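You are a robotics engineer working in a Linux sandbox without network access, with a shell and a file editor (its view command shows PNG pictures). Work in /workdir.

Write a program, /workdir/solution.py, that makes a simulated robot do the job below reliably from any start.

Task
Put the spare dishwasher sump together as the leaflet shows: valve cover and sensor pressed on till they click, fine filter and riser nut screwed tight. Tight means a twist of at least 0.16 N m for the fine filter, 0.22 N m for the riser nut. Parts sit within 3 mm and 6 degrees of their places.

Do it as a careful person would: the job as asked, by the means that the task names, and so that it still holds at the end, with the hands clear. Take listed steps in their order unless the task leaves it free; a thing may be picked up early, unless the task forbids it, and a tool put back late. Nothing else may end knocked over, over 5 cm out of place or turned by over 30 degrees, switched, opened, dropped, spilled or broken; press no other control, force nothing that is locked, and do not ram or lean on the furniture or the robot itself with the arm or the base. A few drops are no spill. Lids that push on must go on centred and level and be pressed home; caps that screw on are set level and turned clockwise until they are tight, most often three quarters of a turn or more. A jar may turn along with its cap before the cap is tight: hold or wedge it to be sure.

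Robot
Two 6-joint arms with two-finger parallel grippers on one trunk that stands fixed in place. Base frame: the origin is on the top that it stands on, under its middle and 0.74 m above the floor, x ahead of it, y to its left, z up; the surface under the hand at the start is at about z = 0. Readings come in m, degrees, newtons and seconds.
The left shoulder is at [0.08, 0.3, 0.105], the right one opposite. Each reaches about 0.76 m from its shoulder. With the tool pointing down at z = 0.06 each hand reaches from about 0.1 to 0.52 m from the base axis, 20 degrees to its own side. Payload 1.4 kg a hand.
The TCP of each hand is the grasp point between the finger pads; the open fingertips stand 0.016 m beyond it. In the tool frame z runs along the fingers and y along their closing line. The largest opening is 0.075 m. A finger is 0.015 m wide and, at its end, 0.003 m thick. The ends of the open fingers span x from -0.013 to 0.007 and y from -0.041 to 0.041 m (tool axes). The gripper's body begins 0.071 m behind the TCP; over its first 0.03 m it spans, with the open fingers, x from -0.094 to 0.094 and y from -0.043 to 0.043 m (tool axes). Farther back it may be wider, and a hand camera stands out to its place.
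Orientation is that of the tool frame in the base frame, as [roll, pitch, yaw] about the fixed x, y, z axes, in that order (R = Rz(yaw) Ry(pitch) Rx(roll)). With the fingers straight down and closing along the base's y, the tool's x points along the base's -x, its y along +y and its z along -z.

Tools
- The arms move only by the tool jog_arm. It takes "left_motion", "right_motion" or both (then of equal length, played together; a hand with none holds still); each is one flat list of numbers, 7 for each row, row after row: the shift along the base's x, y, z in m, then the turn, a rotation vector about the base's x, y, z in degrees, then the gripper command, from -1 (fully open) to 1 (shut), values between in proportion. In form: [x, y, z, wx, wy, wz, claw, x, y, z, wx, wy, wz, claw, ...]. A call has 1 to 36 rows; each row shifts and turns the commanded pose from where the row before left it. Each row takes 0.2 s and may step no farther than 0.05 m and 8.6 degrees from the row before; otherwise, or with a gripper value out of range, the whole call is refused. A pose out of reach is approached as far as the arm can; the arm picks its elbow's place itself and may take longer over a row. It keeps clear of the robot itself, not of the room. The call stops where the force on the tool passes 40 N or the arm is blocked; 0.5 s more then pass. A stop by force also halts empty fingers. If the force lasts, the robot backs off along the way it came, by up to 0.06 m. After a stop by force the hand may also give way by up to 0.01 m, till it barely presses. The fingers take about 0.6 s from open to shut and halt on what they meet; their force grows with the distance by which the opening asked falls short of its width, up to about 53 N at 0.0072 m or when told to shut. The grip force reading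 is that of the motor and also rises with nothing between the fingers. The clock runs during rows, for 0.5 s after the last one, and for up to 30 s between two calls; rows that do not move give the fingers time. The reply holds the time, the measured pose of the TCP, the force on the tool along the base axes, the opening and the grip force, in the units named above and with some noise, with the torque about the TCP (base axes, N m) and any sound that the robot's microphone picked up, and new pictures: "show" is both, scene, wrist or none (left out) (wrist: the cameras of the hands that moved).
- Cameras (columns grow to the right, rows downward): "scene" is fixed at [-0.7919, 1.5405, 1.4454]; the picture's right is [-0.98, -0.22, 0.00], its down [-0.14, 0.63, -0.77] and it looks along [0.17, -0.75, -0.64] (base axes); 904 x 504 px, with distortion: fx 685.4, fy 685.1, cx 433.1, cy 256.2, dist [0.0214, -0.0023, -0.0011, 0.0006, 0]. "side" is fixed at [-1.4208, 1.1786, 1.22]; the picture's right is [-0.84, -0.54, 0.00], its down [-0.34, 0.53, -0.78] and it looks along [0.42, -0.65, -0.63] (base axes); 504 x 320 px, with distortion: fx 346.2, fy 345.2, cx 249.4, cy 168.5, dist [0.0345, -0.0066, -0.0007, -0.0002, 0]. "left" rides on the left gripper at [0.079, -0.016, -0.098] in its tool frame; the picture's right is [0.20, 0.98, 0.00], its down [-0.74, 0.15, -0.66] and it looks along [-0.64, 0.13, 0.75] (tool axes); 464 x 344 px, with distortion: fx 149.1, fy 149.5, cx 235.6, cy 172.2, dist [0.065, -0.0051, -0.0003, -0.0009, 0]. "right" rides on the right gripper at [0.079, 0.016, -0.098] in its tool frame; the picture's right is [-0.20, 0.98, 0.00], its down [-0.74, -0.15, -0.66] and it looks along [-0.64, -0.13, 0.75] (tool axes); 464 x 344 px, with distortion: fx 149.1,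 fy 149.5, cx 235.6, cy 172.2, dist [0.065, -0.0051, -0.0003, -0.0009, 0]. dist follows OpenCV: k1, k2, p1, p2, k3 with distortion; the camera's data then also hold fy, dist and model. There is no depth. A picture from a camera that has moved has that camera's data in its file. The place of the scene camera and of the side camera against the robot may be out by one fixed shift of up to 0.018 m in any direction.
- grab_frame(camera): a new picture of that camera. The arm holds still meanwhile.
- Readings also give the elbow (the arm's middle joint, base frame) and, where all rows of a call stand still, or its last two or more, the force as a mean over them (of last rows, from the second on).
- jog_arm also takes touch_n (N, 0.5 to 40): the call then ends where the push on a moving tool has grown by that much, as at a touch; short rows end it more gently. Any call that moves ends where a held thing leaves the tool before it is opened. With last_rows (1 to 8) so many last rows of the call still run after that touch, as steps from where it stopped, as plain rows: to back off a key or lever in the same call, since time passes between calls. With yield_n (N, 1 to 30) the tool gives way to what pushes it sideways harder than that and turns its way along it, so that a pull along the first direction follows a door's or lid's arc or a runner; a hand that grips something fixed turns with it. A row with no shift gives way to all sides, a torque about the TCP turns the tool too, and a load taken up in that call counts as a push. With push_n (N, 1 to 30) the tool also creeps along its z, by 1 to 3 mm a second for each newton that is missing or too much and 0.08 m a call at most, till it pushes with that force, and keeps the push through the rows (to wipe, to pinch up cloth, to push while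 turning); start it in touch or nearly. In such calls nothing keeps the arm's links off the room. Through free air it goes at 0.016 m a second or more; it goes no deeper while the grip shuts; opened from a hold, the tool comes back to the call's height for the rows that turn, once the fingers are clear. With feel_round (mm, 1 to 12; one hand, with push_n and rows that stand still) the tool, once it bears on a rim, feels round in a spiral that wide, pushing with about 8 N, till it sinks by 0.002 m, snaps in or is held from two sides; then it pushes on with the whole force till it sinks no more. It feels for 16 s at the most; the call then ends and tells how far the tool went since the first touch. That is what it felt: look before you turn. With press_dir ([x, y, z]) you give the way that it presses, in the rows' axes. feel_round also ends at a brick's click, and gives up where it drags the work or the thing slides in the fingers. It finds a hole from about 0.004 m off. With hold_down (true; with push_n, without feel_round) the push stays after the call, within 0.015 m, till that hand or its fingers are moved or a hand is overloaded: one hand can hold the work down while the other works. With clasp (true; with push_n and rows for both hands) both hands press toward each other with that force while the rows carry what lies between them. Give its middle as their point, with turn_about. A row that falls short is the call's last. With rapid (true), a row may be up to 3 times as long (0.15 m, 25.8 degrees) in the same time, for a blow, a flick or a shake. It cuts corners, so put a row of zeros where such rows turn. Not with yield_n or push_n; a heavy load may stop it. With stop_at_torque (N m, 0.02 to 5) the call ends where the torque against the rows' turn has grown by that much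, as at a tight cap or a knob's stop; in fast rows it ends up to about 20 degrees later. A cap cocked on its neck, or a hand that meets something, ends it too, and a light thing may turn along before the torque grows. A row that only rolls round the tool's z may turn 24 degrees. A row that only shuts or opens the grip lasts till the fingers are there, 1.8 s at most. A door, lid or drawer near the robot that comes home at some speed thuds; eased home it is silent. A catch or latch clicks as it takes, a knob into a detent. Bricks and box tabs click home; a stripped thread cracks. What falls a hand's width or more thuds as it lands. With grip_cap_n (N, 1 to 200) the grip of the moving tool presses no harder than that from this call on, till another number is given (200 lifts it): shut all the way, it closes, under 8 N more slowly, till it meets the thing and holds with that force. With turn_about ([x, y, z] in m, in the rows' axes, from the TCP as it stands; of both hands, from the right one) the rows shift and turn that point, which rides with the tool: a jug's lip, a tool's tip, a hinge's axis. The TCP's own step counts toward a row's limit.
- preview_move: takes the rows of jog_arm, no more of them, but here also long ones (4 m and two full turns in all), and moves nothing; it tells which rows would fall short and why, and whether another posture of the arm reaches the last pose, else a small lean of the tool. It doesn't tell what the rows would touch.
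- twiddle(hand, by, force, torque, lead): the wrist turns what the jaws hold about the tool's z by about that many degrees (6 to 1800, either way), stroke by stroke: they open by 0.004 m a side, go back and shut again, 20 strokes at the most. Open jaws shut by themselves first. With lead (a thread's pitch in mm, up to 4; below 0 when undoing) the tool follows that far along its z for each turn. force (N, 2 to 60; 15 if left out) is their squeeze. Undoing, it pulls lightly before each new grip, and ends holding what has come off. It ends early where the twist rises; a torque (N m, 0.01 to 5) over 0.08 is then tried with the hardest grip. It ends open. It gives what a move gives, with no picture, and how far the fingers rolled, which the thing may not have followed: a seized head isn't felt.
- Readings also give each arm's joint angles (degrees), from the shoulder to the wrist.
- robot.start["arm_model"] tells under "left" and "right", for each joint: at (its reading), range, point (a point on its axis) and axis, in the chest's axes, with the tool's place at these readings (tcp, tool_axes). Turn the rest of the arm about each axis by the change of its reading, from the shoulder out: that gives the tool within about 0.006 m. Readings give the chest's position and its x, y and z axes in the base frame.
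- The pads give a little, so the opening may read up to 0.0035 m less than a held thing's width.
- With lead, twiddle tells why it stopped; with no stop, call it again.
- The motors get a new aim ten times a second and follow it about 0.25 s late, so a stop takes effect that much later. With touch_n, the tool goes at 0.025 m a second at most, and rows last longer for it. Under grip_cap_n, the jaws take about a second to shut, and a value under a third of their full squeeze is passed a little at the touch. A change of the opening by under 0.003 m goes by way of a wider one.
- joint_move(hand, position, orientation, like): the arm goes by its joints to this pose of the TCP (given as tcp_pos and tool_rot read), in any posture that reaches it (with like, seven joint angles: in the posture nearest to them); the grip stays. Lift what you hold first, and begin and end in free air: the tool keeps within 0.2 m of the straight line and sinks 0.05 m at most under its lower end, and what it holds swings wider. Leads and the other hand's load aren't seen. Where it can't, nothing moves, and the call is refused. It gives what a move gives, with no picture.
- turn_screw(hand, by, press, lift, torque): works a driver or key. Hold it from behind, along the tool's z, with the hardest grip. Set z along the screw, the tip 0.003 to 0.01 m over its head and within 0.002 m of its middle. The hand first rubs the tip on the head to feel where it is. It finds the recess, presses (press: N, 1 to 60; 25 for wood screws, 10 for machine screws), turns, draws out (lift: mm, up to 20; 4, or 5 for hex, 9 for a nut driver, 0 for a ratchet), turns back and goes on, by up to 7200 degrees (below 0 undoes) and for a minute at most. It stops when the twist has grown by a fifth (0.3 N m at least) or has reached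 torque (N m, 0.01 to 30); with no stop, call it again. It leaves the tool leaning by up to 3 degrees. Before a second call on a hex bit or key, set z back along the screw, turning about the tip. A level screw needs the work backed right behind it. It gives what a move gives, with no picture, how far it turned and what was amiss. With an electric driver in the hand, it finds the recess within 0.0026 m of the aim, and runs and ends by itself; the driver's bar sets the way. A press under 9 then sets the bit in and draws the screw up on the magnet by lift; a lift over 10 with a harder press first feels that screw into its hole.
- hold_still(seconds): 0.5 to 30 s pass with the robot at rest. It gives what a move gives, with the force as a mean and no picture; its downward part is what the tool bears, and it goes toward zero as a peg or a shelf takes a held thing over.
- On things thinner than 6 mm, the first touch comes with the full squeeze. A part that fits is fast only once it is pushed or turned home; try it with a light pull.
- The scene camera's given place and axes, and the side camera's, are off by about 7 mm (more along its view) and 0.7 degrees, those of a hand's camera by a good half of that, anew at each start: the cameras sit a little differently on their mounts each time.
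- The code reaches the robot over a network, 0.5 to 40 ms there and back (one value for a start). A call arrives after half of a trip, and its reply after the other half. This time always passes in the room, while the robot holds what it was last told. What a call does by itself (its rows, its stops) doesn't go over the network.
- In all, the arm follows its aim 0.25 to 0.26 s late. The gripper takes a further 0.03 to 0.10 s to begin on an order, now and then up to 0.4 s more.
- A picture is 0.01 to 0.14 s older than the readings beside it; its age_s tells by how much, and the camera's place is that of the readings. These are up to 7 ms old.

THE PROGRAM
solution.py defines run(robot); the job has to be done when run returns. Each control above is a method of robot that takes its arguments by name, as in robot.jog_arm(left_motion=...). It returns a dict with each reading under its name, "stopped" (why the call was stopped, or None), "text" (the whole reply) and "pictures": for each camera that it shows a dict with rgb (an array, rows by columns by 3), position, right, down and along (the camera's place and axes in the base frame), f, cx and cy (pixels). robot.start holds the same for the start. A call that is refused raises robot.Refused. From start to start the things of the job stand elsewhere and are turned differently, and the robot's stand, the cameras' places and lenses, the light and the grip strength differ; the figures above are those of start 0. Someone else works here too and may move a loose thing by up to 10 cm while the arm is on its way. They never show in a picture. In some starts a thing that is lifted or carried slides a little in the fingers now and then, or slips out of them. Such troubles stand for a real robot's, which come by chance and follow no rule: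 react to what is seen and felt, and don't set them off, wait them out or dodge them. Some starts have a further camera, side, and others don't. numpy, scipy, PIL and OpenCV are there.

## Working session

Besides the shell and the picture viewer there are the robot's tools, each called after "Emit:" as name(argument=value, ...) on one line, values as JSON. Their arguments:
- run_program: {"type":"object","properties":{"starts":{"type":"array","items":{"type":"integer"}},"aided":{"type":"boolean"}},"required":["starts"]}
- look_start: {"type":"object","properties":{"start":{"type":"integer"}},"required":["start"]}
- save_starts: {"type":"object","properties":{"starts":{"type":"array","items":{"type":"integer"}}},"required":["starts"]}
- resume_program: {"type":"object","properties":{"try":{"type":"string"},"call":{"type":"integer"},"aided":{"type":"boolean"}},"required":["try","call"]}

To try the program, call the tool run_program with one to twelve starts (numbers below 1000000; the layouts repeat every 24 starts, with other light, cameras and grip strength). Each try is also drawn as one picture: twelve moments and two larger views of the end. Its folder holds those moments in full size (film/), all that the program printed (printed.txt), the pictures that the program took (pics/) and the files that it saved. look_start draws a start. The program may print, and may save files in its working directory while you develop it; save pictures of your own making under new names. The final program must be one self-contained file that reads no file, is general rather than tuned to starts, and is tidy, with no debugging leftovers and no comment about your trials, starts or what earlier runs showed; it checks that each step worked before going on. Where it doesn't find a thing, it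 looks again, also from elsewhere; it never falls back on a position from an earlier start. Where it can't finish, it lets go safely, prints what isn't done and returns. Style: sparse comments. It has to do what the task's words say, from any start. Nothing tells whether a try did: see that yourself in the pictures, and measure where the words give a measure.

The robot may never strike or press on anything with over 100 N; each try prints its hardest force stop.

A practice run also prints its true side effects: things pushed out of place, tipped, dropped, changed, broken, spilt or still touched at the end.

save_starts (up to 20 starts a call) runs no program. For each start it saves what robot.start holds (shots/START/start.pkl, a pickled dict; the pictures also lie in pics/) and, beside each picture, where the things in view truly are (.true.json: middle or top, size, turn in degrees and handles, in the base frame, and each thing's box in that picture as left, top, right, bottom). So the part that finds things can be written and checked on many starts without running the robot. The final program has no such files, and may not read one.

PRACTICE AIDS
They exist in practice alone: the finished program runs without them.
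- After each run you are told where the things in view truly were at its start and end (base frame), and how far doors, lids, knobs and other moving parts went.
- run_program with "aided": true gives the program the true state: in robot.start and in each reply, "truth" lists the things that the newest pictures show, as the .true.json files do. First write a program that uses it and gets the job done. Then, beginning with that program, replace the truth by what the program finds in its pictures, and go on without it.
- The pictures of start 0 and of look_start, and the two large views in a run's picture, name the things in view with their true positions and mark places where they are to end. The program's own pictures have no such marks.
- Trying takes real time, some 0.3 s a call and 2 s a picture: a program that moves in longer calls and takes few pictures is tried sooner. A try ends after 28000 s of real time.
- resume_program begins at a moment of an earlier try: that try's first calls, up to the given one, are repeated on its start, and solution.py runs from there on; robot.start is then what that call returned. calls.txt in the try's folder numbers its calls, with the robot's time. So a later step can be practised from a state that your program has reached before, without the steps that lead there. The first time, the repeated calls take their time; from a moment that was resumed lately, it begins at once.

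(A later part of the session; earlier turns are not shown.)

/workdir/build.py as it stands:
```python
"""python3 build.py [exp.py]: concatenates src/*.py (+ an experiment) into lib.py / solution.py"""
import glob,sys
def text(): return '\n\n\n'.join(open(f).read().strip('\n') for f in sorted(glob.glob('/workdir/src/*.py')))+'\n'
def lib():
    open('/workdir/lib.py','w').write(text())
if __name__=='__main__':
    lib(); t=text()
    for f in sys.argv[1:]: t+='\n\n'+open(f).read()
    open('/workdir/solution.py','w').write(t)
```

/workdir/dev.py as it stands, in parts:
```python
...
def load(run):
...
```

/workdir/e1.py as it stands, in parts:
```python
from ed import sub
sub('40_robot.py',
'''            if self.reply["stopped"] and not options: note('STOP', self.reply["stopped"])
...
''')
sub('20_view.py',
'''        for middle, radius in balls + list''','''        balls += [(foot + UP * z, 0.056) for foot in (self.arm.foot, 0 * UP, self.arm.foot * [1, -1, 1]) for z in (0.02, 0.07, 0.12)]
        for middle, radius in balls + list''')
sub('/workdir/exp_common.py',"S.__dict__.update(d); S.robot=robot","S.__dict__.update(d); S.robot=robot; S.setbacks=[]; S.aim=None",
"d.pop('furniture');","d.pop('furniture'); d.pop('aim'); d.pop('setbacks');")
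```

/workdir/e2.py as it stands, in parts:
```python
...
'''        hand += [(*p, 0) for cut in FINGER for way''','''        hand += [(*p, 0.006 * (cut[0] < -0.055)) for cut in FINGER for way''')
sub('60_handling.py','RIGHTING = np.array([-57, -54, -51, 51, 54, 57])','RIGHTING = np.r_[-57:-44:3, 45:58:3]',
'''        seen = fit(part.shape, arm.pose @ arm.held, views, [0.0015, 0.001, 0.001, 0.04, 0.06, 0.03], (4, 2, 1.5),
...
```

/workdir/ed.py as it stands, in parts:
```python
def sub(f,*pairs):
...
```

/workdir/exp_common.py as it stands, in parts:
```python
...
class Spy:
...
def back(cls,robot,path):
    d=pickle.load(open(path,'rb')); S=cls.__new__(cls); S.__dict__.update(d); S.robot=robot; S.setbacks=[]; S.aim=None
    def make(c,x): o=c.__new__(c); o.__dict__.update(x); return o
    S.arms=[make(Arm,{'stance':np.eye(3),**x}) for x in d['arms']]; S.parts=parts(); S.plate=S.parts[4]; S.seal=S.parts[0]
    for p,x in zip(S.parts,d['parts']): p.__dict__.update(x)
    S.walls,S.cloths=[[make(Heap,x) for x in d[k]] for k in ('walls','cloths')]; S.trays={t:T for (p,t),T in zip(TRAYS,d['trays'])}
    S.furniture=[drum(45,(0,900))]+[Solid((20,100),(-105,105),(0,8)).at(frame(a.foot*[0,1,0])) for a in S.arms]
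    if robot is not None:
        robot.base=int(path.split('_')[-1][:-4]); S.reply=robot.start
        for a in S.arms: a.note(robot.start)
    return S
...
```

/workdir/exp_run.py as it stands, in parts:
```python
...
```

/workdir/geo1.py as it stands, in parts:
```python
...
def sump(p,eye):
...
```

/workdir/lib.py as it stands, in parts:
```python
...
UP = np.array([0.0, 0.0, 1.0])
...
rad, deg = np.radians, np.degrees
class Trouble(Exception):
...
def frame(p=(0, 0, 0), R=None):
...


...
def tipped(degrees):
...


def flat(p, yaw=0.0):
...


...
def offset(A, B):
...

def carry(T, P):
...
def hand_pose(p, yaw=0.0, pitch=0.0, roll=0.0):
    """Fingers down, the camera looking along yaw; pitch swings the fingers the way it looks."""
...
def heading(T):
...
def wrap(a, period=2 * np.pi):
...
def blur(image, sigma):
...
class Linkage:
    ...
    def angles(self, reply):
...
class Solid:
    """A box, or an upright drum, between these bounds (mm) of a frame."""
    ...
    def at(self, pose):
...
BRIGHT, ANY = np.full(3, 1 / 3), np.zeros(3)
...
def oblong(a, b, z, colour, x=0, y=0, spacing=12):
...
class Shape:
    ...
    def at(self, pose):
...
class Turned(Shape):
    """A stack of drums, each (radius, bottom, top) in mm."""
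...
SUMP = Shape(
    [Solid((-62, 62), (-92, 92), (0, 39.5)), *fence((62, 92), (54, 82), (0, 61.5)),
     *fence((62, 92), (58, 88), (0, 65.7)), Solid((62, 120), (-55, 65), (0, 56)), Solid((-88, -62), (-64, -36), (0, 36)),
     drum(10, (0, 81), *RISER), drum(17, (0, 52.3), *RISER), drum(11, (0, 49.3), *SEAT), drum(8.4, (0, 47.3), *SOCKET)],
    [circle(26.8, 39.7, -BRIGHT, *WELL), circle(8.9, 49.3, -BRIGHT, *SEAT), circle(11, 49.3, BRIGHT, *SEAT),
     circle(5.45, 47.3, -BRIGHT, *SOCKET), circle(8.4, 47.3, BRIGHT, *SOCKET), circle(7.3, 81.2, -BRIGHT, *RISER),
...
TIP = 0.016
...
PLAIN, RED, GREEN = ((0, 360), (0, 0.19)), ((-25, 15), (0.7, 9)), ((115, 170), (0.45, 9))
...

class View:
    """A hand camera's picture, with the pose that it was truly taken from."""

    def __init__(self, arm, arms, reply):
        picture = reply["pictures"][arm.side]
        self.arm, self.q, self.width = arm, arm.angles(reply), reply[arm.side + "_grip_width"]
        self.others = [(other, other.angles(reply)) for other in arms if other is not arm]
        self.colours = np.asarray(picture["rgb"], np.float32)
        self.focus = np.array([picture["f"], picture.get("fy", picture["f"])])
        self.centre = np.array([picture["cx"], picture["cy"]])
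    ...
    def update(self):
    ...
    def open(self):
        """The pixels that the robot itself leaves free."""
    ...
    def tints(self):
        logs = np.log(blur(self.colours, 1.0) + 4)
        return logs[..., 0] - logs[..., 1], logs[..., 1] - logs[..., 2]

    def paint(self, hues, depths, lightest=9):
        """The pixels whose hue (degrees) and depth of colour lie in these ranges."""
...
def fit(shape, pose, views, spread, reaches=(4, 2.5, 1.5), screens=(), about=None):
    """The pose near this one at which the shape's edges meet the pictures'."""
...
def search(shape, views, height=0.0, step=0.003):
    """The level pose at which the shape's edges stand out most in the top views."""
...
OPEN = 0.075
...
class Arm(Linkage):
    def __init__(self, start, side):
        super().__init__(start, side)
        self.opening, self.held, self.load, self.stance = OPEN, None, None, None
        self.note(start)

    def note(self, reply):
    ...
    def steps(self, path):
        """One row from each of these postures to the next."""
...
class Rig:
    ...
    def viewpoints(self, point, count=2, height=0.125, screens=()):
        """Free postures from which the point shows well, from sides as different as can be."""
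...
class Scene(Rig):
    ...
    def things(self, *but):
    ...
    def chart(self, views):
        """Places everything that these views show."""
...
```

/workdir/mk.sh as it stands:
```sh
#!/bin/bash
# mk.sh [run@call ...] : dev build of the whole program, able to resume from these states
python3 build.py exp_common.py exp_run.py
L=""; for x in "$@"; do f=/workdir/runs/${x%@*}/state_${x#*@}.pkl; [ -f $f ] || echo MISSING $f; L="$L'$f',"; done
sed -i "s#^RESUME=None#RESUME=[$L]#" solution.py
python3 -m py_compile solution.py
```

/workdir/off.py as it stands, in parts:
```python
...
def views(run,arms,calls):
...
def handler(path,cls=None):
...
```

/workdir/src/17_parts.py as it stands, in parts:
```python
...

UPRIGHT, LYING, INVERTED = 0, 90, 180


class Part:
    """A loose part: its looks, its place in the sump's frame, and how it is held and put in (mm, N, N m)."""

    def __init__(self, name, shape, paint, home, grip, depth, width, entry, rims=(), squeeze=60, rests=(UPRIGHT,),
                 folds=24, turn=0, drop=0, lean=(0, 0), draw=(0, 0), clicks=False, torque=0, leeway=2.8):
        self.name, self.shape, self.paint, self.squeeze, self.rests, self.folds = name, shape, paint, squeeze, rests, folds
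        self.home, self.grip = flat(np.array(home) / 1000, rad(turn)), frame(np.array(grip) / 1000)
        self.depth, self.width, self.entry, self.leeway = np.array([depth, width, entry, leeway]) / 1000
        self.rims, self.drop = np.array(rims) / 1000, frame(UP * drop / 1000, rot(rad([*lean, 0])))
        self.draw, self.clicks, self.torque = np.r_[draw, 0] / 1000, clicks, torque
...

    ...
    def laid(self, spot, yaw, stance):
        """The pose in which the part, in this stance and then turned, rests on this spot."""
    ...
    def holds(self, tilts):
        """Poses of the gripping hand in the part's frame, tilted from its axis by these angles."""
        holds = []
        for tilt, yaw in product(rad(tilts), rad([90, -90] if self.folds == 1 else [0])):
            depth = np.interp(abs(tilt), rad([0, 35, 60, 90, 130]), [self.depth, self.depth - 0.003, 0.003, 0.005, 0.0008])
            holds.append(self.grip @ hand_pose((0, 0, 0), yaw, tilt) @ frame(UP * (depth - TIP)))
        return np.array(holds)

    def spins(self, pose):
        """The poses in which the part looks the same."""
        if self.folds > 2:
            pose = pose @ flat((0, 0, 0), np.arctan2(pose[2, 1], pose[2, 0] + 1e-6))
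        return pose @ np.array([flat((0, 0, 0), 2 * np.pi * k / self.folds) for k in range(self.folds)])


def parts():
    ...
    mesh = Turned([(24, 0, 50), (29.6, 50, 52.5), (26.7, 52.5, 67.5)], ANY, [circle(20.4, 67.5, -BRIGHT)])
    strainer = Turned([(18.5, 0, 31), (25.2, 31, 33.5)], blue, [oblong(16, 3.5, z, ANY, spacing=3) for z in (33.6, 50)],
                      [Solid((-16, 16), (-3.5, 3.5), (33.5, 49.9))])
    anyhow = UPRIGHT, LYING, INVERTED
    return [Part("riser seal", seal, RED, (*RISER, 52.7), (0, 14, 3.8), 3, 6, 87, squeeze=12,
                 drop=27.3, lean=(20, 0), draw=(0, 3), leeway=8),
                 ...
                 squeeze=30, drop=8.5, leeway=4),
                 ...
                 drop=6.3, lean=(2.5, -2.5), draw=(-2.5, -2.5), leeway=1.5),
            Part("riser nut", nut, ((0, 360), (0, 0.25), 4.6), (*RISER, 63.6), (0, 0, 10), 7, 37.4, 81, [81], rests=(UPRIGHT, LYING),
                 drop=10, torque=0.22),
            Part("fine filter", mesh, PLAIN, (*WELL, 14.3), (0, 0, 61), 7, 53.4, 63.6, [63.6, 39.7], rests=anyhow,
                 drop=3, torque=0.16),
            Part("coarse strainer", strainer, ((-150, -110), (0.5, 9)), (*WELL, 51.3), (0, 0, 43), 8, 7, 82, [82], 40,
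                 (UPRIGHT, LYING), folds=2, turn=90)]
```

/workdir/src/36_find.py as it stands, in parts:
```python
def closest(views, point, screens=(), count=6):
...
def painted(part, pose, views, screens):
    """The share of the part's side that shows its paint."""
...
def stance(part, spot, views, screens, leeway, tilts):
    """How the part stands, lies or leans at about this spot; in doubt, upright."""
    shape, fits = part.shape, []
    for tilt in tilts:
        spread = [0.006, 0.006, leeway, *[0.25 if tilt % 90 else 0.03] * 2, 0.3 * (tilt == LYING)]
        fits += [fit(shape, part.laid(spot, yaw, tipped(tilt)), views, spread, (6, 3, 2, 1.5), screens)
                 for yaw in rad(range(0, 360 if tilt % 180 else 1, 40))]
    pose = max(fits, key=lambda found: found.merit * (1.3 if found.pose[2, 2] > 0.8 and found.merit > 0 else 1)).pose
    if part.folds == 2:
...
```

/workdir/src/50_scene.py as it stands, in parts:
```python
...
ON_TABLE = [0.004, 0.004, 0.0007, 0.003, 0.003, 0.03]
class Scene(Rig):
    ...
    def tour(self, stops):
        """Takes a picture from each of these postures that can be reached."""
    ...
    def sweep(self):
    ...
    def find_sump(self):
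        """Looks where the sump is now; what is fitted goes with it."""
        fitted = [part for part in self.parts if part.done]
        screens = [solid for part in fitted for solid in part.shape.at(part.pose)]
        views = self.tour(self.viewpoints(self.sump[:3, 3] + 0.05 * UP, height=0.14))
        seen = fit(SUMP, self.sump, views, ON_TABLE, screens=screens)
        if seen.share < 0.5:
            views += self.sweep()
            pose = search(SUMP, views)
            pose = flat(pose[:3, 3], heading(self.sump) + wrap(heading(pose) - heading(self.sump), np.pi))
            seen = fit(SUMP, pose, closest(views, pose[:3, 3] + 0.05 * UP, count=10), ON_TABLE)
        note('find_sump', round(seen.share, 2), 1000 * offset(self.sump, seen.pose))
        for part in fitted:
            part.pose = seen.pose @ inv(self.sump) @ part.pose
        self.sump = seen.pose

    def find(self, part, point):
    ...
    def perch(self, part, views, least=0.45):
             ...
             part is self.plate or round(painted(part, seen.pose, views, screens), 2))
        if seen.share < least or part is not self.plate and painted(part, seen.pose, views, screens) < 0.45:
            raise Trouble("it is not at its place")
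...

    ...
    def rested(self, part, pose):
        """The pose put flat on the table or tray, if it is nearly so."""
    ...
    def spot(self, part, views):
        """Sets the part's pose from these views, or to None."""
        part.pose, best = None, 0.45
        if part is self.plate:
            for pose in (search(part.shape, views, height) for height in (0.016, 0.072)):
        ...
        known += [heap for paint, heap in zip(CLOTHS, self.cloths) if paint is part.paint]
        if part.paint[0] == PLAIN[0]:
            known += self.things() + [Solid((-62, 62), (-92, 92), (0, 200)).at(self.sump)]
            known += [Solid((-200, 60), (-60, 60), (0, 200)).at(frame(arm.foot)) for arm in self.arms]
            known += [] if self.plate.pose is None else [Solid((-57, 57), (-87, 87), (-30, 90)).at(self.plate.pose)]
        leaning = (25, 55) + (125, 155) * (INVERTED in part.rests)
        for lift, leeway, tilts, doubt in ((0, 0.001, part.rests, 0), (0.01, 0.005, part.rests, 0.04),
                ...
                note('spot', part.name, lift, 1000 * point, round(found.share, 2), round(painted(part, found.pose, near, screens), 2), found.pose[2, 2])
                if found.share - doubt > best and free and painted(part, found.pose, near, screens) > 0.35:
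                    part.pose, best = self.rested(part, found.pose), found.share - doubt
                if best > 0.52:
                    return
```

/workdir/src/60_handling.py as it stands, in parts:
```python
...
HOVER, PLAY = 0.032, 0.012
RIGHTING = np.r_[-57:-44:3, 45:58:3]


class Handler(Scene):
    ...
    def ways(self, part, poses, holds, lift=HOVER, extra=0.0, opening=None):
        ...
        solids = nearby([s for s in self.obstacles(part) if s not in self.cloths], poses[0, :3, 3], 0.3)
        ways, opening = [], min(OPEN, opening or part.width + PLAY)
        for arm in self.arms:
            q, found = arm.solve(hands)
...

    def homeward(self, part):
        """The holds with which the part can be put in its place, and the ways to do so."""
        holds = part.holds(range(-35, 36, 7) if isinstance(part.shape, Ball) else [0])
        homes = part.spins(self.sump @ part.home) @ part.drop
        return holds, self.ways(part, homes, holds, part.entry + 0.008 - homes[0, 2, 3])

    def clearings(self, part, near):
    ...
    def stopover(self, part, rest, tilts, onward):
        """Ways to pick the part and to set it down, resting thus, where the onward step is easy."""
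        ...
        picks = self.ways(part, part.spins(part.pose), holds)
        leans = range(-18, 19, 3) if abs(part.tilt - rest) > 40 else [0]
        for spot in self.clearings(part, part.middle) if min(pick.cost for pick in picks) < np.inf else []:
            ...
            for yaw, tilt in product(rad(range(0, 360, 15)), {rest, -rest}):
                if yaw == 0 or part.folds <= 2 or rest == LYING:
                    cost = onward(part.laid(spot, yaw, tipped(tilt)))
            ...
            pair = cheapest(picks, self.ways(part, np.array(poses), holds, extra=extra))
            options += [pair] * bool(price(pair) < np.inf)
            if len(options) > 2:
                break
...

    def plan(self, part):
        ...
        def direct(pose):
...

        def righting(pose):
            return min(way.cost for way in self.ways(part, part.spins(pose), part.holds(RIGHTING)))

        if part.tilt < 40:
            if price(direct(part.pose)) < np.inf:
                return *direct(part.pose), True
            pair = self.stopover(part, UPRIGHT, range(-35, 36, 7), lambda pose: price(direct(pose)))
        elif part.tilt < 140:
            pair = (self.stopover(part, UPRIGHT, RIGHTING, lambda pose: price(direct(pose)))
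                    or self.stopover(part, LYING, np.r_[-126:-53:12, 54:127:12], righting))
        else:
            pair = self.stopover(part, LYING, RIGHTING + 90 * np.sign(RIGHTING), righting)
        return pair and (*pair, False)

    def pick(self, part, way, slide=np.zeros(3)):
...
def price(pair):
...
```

```bash
cd /workdir && python3 - <<'E'
from ed import sub
sub('20_view.py','''class View:
''','''def tints(colours):
    """Red against green and green against blue, in each pixel."""
    return -np.diff(np.log(blur(colours, 1.0) + 4))


def colour_cast(picture):
    """The tints that this picture gives to grey things."""
    colours = np.asarray(picture["rgb"], np.float32)
    grey = (norm(tints(colours), axis=-1) < 0.28) & (np.abs(colours.mean(-1) - 130) < 85)
    return np.median(tints(colours)[grey], axis=0) if grey.mean() > 0.1 else np.zeros(2, np.float32)


class View:
''','''        logs = np.log(blur(self.colours, 1.0) + 4)
        return logs[..., 0] - logs[..., 1], logs[..., 1] - logs[..., 2]
''','''        return cv2.split(tints(self.colours) - self.arm.cast)
''')
sub('40_robot.py','''        self.opening, self.held, self.load, self.stance = OPEN, None, None, None
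''','''        self.cast = colour_cast(start["pictures"][side])
        self.opening, self.held, self.load, self.stance = OPEN, None, None, None
''')
sub('/workdir/exp_common.py',"make(Arm,{'stance':np.eye(3),**x})","make(Arm,{'stance':np.eye(3),'cast':colour_cast(pickle.load(open(os.path.dirname(path)+'/log.pkl','rb'))[0]['pictures'][x['side']]) if 'cast' not in x else 0,**x})")
E
cat > t53.py <<'E'
from off import *
import lib
runs=[r.split('/')[-1] for r in sorted(glob.glob('runs/02[789]_*'))]
log=[]; lib.note=lambda *a: log.append(a)
for run in runs[int(sys.argv[1])::2]:
    st=sorted(int(s.split('_')[-1][:-4]) for s in glob.glob(f'runs/{run}/state_*.pkl'))[0]
    S=handler(f'runs/{run}/state_{st}.pkl',Job); V=views(run,S.arms,range(0,st+1)); np.set_printoptions(precision=0)
    T={}
    for v in V: T.update(v.truth)
    for p in S.parts: p.pose=None
    log.clear(); t0=time.time(); S.chart(V); out=[]
    shift=(np.array(T['spare sump unit']['centre'])-carry(S.sump,[0.0155,0,0.041]))*[1,1,0]
    for p in S.parts:
        if p.name not in T: out.append(p.name+' not in truth'); continue
        ok=p.pose is not None and norm(p.middle+shift-T[p.name]['centre'])<0.012
        sh=[('%.2f/%.2f'%(a[4],a[5]))+'*'*bool(norm((a[3]/1000+shift-T[p.name]['centre'])[:2])<0.02) for a in log if a[0]=='spot' and a[1]==p.name]
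        if not ok or p.paint[0]==PLAIN[0] and p is not S.plate or len(sh)>1: out.append(p.name.split()[1][:4]+(':' if ok else ':BAD ')+' '.join(sh))
    print(run,'%.0fs'%(time.time()-t0),*out,flush=True)
E
python3 build.py; (python3 t53.py 0 > o0.txt 2>&1 &) ; sleep 3; python3 t53.py 1 > o1.txt 2>&1; sleep 15; cat o0.txt o1.txt
```

```text
027_start50 19s seal:0.45/0.94* 0.54/0.94* 0.00/0.00 0.53/0.95* 0.20/0.37* 0.13/0.33* nut:0.49/0.81 0.74/0.79* filt:0.70/0.92*
027_start54 15s nut:0.82/0.64* filt:0.73/0.91*
027_start57 16s nut:0.29/0.73 0.70/0.74* filt:0.87/0.97*
028_start52 16s nut:0.84/0.80* filt:0.70/0.85*
028_start58 16s nut:0.78/0.80* filt:0.83/0.93*
028_start68 16s nut:0.82/0.72* filt:0.73/0.94*
029_start72 17s nut:0.20/0.56 0.70/0.62* filt:0.75/0.98*
029_start75 16s cove:BAD 0.75/0.84* nut:0.42/0.95 0.81/0.79* filt:0.83/0.93*
029_start80 30s nut:0.27/0.68 0.75/0.73* filt:0.21/0.28 0.39/0.64 0.13/0.34 0.48/0.54* 0.38/0.64 0.19/0.13 0.47/0.54* 0.37/0.05 0.28/0.62 0.20/0.20 0.13/0.11 0.09/0.44 0.32/0.25 0.31/0.75
027_start52 16s nut:0.82/0.80* filt:0.71/0.86*
027_start55 16s nut:0.76/0.72* filt:0.76/0.90*
027_start62 16s nut:0.84/0.87* filt:0.73/0.91*
028_start54 16s nut:0.73/0.67* filt:0.84/0.92*
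028_start65 15s nut:0.84/0.77* filt:0.92/0.95*
028_start74 16s nut:0.78/0.80* filt:0.71/0.89*
029_start73 16s nut:0.86/0.74* filt:0.83/0.93*
029_start77 15s nut:0.78/0.73* filt:0.67/0.86*
029_start83 16s nut:0.88/0.84* filt:0.75/0.92*
029_start85 15s nut:0.75/0.91* filt:0.73/0.85*
```

```bash
cd /workdir && cp -r src src_ctx10 && python3 - <<'E'
from ed import sub
sub('17_parts.py',
'''UPRIGHT, LYING, INVERTED = 0, 90, 180


''','',
'''rims=(), squeeze=60, rests=(UPRIGHT,),
                 folds=24, turn=0, drop=0,''','''rims=(), squeeze=60, rests=(0,),
                 folds=24, drop=0,''',
'''flat(np.array(home) / 1000, rad(turn)), frame''','''frame(np.array(home) / 1000), frame''',
'''        """Poses of the gripping hand in the part's frame, tilted from its axis by these angles."""
        holds = []
        for tilt, yaw in product(rad(tilts), rad([90, -90] if self.folds == 1 else [0])):
            depth = np.interp(abs(tilt), rad([0, 35, 60, 90, 130]), [self.depth, self.depth - 0.003, 0.003, 0.005, 0.0008])
            holds.append(self.grip @ hand_pose((0, 0, 0), yaw, tilt) @ frame(UP * (depth - TIP)))
        return np.array(holds)
''','''        """Poses of the gripping hand in the part's frame, tilted from its axis; steep ones span its widest step."""
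        holds, steep = [], max(tilts) > TOPPLED
        grip = frame(UP * np.mean(max(self.shape.steps.tolist())[1:]) / 1000) if steep else self.grip
        for tilt, yaw in product(tilts, [0] if steep or self.folds > 2 else [90, -90]):
            depth = np.interp(abs(tilt), [0, 35, 60, 90, 130], [self.depth, self.depth - 0.003, 0.003, 0.005, 0.0008])
            depth = max(depth, steep * (self.shape.radius - 0.018))
            holds.append(grip @ hand_pose((0, 0, 0), *rad([yaw, tilt])) @ frame(UP * (depth - TIP)))
        return np.array(holds)
''',
'''        """The poses in which the part looks the same."""
        if self.folds > 2:
            pose = pose @ flat((0, 0, 0), np.arctan2(pose[2, 1], pose[2, 0] + 1e-6))
        return pose @ np.array([flat((0, 0, 0), 2 * np.pi * k / self.folds) for k in range(self.folds)])
''','''        """The poses in which the part is the same to a gripping hand."""
        folds = self.folds if pose[2, 2] > np.cos(rad(TOPPLED)) else 24
        if folds > 2:
            pose = pose @ flat((0, 0, 0), np.arctan2(pose[2, 1], pose[2, 0] + 1e-6))
        return pose @ np.array([flat((0, 0, 0), 2 * np.pi * k / folds) for k in range(folds)])
''',
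'''    strainer = Turned([(18.5, 0, 31), (25.2, 31, 33.5)], blue, [oblong(16, 3.5, z, ANY, spacing=3) for z in (33.6, 50)],
                      [Solid((-16, 16), (-3.5, 3.5), (33.5, 49.9))])
    anyhow = UPRIGHT, LYING, INVERTED
''','''    strainer = Turned([(17, 0, 2.5), (19, 2.5, 31), (25.2, 31, 33.5)], blue,
                      [oblong(3.5, 16, z, ANY, spacing=3) for z in (33.6, 50)], [Solid((-3.5, 3.5), (-16, 16), (33.5, 49.9))])
    anyhow = 0, 90, 180
''',
'rests=(UPRIGHT, LYING),','rests=(0, 90),',
'[63.6, 39.7], rests=anyhow,','[63.6, 39.7], rests=(0, 84, 180),',
'(UPRIGHT, LYING), folds=2, turn=90)]','(0, 79, 143, 180), folds=2)]',
'''class Part:
''','''TOPPLED = 40


class Part:
''')
sub('36_find.py',
'''    shape, fits = part.shape, []
    for tilt in tilts:
        spread = [0.006, 0.006, leeway, *[0.25 if tilt % 90 else 0.03] * 2, 0.3 * (tilt == LYING)]
        fits += [fit(shape, part.laid(spot, yaw, tipped(tilt)), views, spread, (6, 3, 2, 1.5), screens)
                 for yaw in rad(range(0, 360 if tilt % 180 else 1, 40))]
''','''    shape, fits, sway = part.shape, [], 0.03 if tilts is part.rests else 0.25
    body = shape if part.folds > 2 else Turned(shape.steps, shape.colour)
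    step, reaches = (20, (8, 5, 3, 1.5)) if shape.height > 0.03 else (40, (6, 3, 2, 1.5))
    for tilt in tilts:
        spread = [0.006, 0.006, leeway, sway, sway, 0.3 * (0 < tilt < 180)]
        fits += [fit(body, part.laid(spot, yaw, tipped(tilt)), views, spread, reaches, screens)
                 for yaw in rad(range(0, 360 if tilt % 180 else 1, step))]
''')
sub('50_scene.py',
'''        fitted = [part for part in self.parts if part.done]
        screens = [solid for part in fitted for solid in part.shape.at(part.pose)]
        views = self.tour(self.viewpoints(self.sump[:3, 3] + 0.05 * UP, height=0.14))
        seen = fit(SUMP, self.sump, views, ON_TABLE, screens=screens)
        if seen.share < 0.5:
            views += self.sweep()
            pose = search(SUMP, views)
            pose = flat(pose[:3, 3], heading(self.sump) + wrap(heading(pose) - heading(self.sump), np.pi))
            seen = fit(SUMP, pose, closest(views, pose[:3, 3] + 0.05 * UP, count=10), ON_TABLE)
        note('find_sump', round(seen.share, 2), 1000 * offset(self.sump, seen.pose))
        for part in fitted:
            part.pose = seen.pose @ inv(self.sump) @ part.pose
        self.sump = seen.pose
''','''        places = {part: inv(self.sump) @ part.pose for part in self.parts if part.done}

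        def match(pose):
            pose = flat(pose[:3, 3] * [1, 1, 0], heading(self.sump) + wrap(heading(pose) - heading(self.sump), np.pi))
            screens = [solid for part, place in places.items() for solid in part.shape.at(pose @ place)]
            return fit(SUMP, pose, closest(views, pose[:3, 3] + 0.05 * UP, count=10), ON_TABLE, screens=screens)

        views = self.tour(self.viewpoints(self.sump[:3, 3] + 0.05 * UP, height=0.14))
        seen = match(self.sump)
        if seen.share < 0.5:
            views += self.sweep()
            guesses = self.sump, search(SUMP, views), search(self.plate.shape, views, self.plate.home[2, 3])
            seen = max(map(match, guesses), key=lambda seen: seen.share)
        note('find_sump', round(seen.share, 2), 1000 * offset(self.sump, seen.pose))
        if seen.share < 0.35:
            raise Trouble("the sump is nowhere to be seen")
        self.sump = seen.pose
        for part, place in places.items():
            part.pose = self.sump @ place
''',
"if seen.share < least or part is not self.plate and painted","if seen.share < least or part.paint is not PLAIN and painted",
'''        part.pose, best = None, 0.45
''','''        colourless = part.paint[0] == PLAIN[0]
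        part.pose, best = None, 0.0
''',
'''        if part.paint[0] == PLAIN[0]:
''','''        if colourless:
''',
"Solid((-200, 60), (-60, 60), (0, 200)).at(frame(arm.foot))","Solid((-200, 50), (-115, 115), (0, 200)).at(frame(arm.foot))",
"(INVERTED in part.rests)","(180 in part.rests)",
'''                if found.share - doubt > best and free and painted(part, found.pose, near, screens) > 0.35:
                    part.pose, best = self.rested(part, found.pose), found.share - doubt
                if best > 0.52:
''','''                margin = found.share - doubt - (0.55 if colourless else 0.45)
                if margin > best and free and painted(part, found.pose, near, screens) > 0.35:
                    part.pose, best = self.rested(part, found.pose), margin
                if best > 0.07:
''')
sub('60_handling.py',
'''RIGHTING = np.r_[-57:-44:3, 45:58:3]
''','''SHALLOW, RIGHTING = np.r_[-35:36:7], np.r_[-57:-44:3, 45:58:3]
STEEP = np.r_[-147:-134:3, -126:-53:12, 54:127:12, 135:148:3]
''',
'''        ways, opening = [], min(OPEN, opening or part.width + PLAY)
''','''        width = part.width if holds[0, 2, 2] < -np.cos(rad(TOPPLED)) else 2 * part.shape.radius
        ways, opening = [], min(OPEN, opening or width + PLAY)
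''',
'''        holds = part.holds(range(-35, 36, 7) if isinstance(part.shape, Ball) else [0])
        homes = part.spins(self.sump @ part.home) @ part.drop
        return holds, self.ways(part, homes, holds, part.entry + 0.008 - homes[0, 2, 3])
''','''        holds = part.holds(SHALLOW if isinstance(part.shape, Ball) else [0])
        homes = part.spins(self.sump @ part.home) @ part.drop
        ways = self.ways(part, homes, holds, part.entry + 0.008 - homes[0, 2, 3])
        # the wrist needs play to straighten what it holds
        return holds, [way if way.q[3] < way.arm.limits[3, 1] - rad(7.5) else way._replace(cost=np.inf) for way in ways]
''',
"abs(part.tilt - rest) > 40 else [0]","abs(part.tilt - rest) > TOPPLED else [0]",
"or part.folds <= 2 or rest == LYING:","or part.folds <= 2 or rest:",
'''            options += [pair] * bool(price(pair) < np.inf)
''','''            if price(pair) < np.inf:
                options.append([way._replace(hold=inv(part.pose) @ pair[0].hand) for way in pair])
''',
'''        def righting(pose):
            return min(way.cost for way in self.ways(part, part.spins(pose), part.holds(RIGHTING)))

        if part.tilt < 40:
            if price(direct(part.pose)) < np.inf:
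                return *direct(part.pose), True
            pair = self.stopover(part, UPRIGHT, range(-35, 36, 7), lambda pose: price(direct(pose)))
        elif part.tilt < 140:
            pair = (self.stopover(part, UPRIGHT, RIGHTING, lambda pose: price(direct(pose)))
                    or self.stopover(part, LYING, np.r_[-126:-53:12, 54:127:12], righting))
        else:
            pair = self.stopover(part, LYING, RIGHTING + 90 * np.sign(RIGHTING), righting)
        return pair and (*pair, False)
''','''        def fitting(pose):
            return price(direct(pose))

        def righting(pose):
            return min(way.cost for way in self.ways(part, part.spins(pose), part.holds(RIGHTING)))

        pair = None
        if part.tilt < TOPPLED:
            if fitting(part.pose) < np.inf:
                return *direct(part.pose), True
            pair = self.stopover(part, 0, SHALLOW, fitting)
        elif len(part.rests) > 1:
            pair = self.stopover(part, 0, RIGHTING, fitting) or self.stopover(part, part.rests[1], STEEP, righting)
        return pair and (*pair, False)
''')
E
grep -n "UPRIGHT\|LYING\|INVERTED" src/*.py; python3 build.py; python3 -c "import lib"
(python3 t22.py 0 1 2 3 4 5 6 7 8 9 10 11 > o0.txt 2>&1 &) ; sleep 3; python3 t22.py 12 13 14 15 16 17 18 19 20 21 22 23 > o1.txt 2>&1; sleep 20; cat o0.txt o1.txt
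```

```text
0 008_start24 34 19s trays 2
1 026_start25 34 19s trays 2
2 008_start26 34 18s trays 2
3 024_start27 34 18s trays 2
4 025_start28 34 18s trays 2 sens:[-0. -1. -0.] tilt 93/90
5 024_start29 34 17s trays 2 filt(moved):NONE
6 008_start30 34 18s trays 2
7 025_start31 34 18s trays 2
8 025_start32 33 17s trays 2
9 025_start33 34 76s trays 2 sens:[-1.  1.  0.] tilt 180/180 stra(moved):NONE
12 026_start36 34 19s trays 2
13 026_start37 34 19s trays 2
14 008_start38 34 19s trays 2 sens:[-5. -2. -0.] tilt 92/90
15 026_start39 34 19s trays 2
16 026_start40 34 19s trays 2 sens:[-1. -0. -0.] tilt 85/90
17 008_start41 34 16s trays 2
18 026_start42 27 17s trays 2
19 026_start43 34 18s trays 2
20 026_start44 34 18s trays 2 sens:[-0. -0. -0.] tilt 93/90
21 026_start45 34 17s trays 2
22 026_start46 34 18s trays 2
23 026_start47 33 18s trays 2
```

```bash
cd /workdir && cat o0.txt | tail -2; (python3 t30.py 0 1 2 3 4 5 6 7 8 9 10 11 > o0.txt 2>&1 &) ; sleep 3; python3 t30.py 12 13 14 15 16 17 18 19 20 21 22 23 > o1.txt 2>&1; sleep 20; cat o0.txt o1.txt
```

```text
8 025_start32 33 17s trays 2
9 025_start33 34 76s trays 2 sens:[-1.  1.  0.] tilt 180/180 stra(moved):NONE
0 seal:l0.9 ball:l0.8 sens:l0.6 cove:l0.8 plat:l0.4 nut:r+1.3 filt:r+0.7 stra:r+0.4
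1 seal:l0.8 ball:l0.9 sens:r0.8 cove:r+1.5 plat:l0.4 nut:l0.5 filt:r+0.3 stra:l+0.6
2 seal:l0.8 ball:r0.9 sens:l0.5 cove:l0.7 plat:l+0.5 nut:r+1.3 filt:l0.2 stra:COV(r c1.2 o42 yaw95 p0 [-2. 30.] 7s)
3 seal:l0.8 ball:l0.8 sens:r1.4 cove:r+1.6 plat:l0.2 nut:r+1.3 filt:l0.4 stra:r+1.1
4 seal:l0.7 ball:l0.8 sens:EXTR(r c0.7 o31 yaw-19 p0 [0. 0.] 1s) cove:l0.8 plat:l+0.4 nut:r+1.6 filt:l1.1 stra:r+0.5
5 seal:l0.8 ball:r1.2 sens:r0.7 cove:r+1.6 plat:l0.2 nut:r+1.3 filt:none stra:r+0.3
6 seal:r0.8 ball:r0.8 sens:r0.5 cove:COV(r c5.9 o35 yaw75 p20 [ 8. 29.] 2s) plat:r0.5 nut:r0.6 filt:r0.2 stra:COV(r c1.3 o43 yaw-63 p-20 [-14.  27.] 4s)
7 seal:l0.8 ball:l0.9 sens:l0.5 cove:r+1.5 plat:l+0.5 nut:COV(r c1.5 o48 yaw120 p0 [-15.  26.] 3s) filt:l0.7 stra:COV(r c1.0 o43 yaw73 p-0 [ 9. 29.] 4s)
8 seal:l0.8 ball:l0.8 sens:r1.3 cove:l0.7 plat:l0.3 nut:l0.5 filt:r+0.3 stra:r+0.9
9 seal:l0.8 ball:l0.8 sens:l+5.4 cove:l0.8 plat:l0.2 nut:l0.5 filt:r+0.7 stra:none
10 seal:l0.8 ball:r0.8 sens:r0.5 cove:COV(r c13.2 o35 yaw-60 p-20 [-15.  26.] 2s) plat:l0.3 nut:r0.7 filt:r0.7 stra:r+0.5
11 seal:l0.8 ball:l0.9 sens:l0.5 cove:r+1.6 plat:l0.6 nut:r+1.5 filt:l0.2 stra:r+0.5
12 seal:l0.8 ball:l0.8 sens:l0.5 cove:r+1.5 plat:l0.2 nut:l0.7 filt:r+0.3 stra:r+0.4
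13 seal:l0.8 ball:l0.8 sens:l0.5 cove:l0.8 plat:l0.2 nut:r+2.0 filt:l0.3 stra:COV(r c0.7 o61 yaw84 p-0 [ 3. 30.] 7s)
14 seal:l0.8 ball:r1.1 sens:r+1.9 cove:r+1.6 plat:l0.8 nut:COV(r c3.4 o48 yaw120 p20 [-15.  26.] 2s) filt:l0.2 stra:l+0.9
15 seal:l0.8 ball:r1.0 sens:r0.7 cove:r+1.6 plat:l+0.4 nut:r+1.4 filt:r+0.7 stra:r+0.6
16 seal:l0.8 ball:l0.8 sens:r+1.4 cove:r+1.5 plat:l0.3 nut:l0.5 filt:r+0.3 stra:r+0.4
17 seal:l0.8 ball:r1.3 sens:r0.5 cove:r0.7 plat:l+0.6 nut:r0.6 filt:r0.2 stra:COV(r c3.8 o36 yaw-84 p-20 [-3. 30.] 4s)
18 seal:l0.9 ball:r0.9 sens:r0.7 cove:l1.0 plat:l0.3 nut:r+1.4 filt:l0.3 stra:r+0.5
19 seal:l0.7 ball:l0.9 sens:l0.5 cove:l0.7 plat:l0.3 nut:l0.5 filt:l0.3 stra:r+0.5
20 seal:l0.8 ball:r1.1 sens:l+6.7 cove:r+1.6 plat:l0.2 nut:l0.5 filt:r+0.3 stra:r+0.5
21 seal:l0.7 ball:r0.8 sens:r+1.1 cove:l0.9 plat:l+0.6 nut:r+1.4 filt:r+0.3 stra:l0.4
22 seal:l0.7 ball:l0.8 sens:r+1.0 cove:l0.7 plat:l0.1 nut:COV(r c2.8 o48 yaw135 p20 [-21.  21.] 2s) filt:r+0.4 stra:l0.4
23 seal:l0.8 ball:l0.9 sens:r+0.8 cove:l0.7 plat:l0.3 nut:l0.7 filt:l0.3 stra:l0.4
```

```bash
cd /workdir && ./mk.sh
```

```text
(no output)
```

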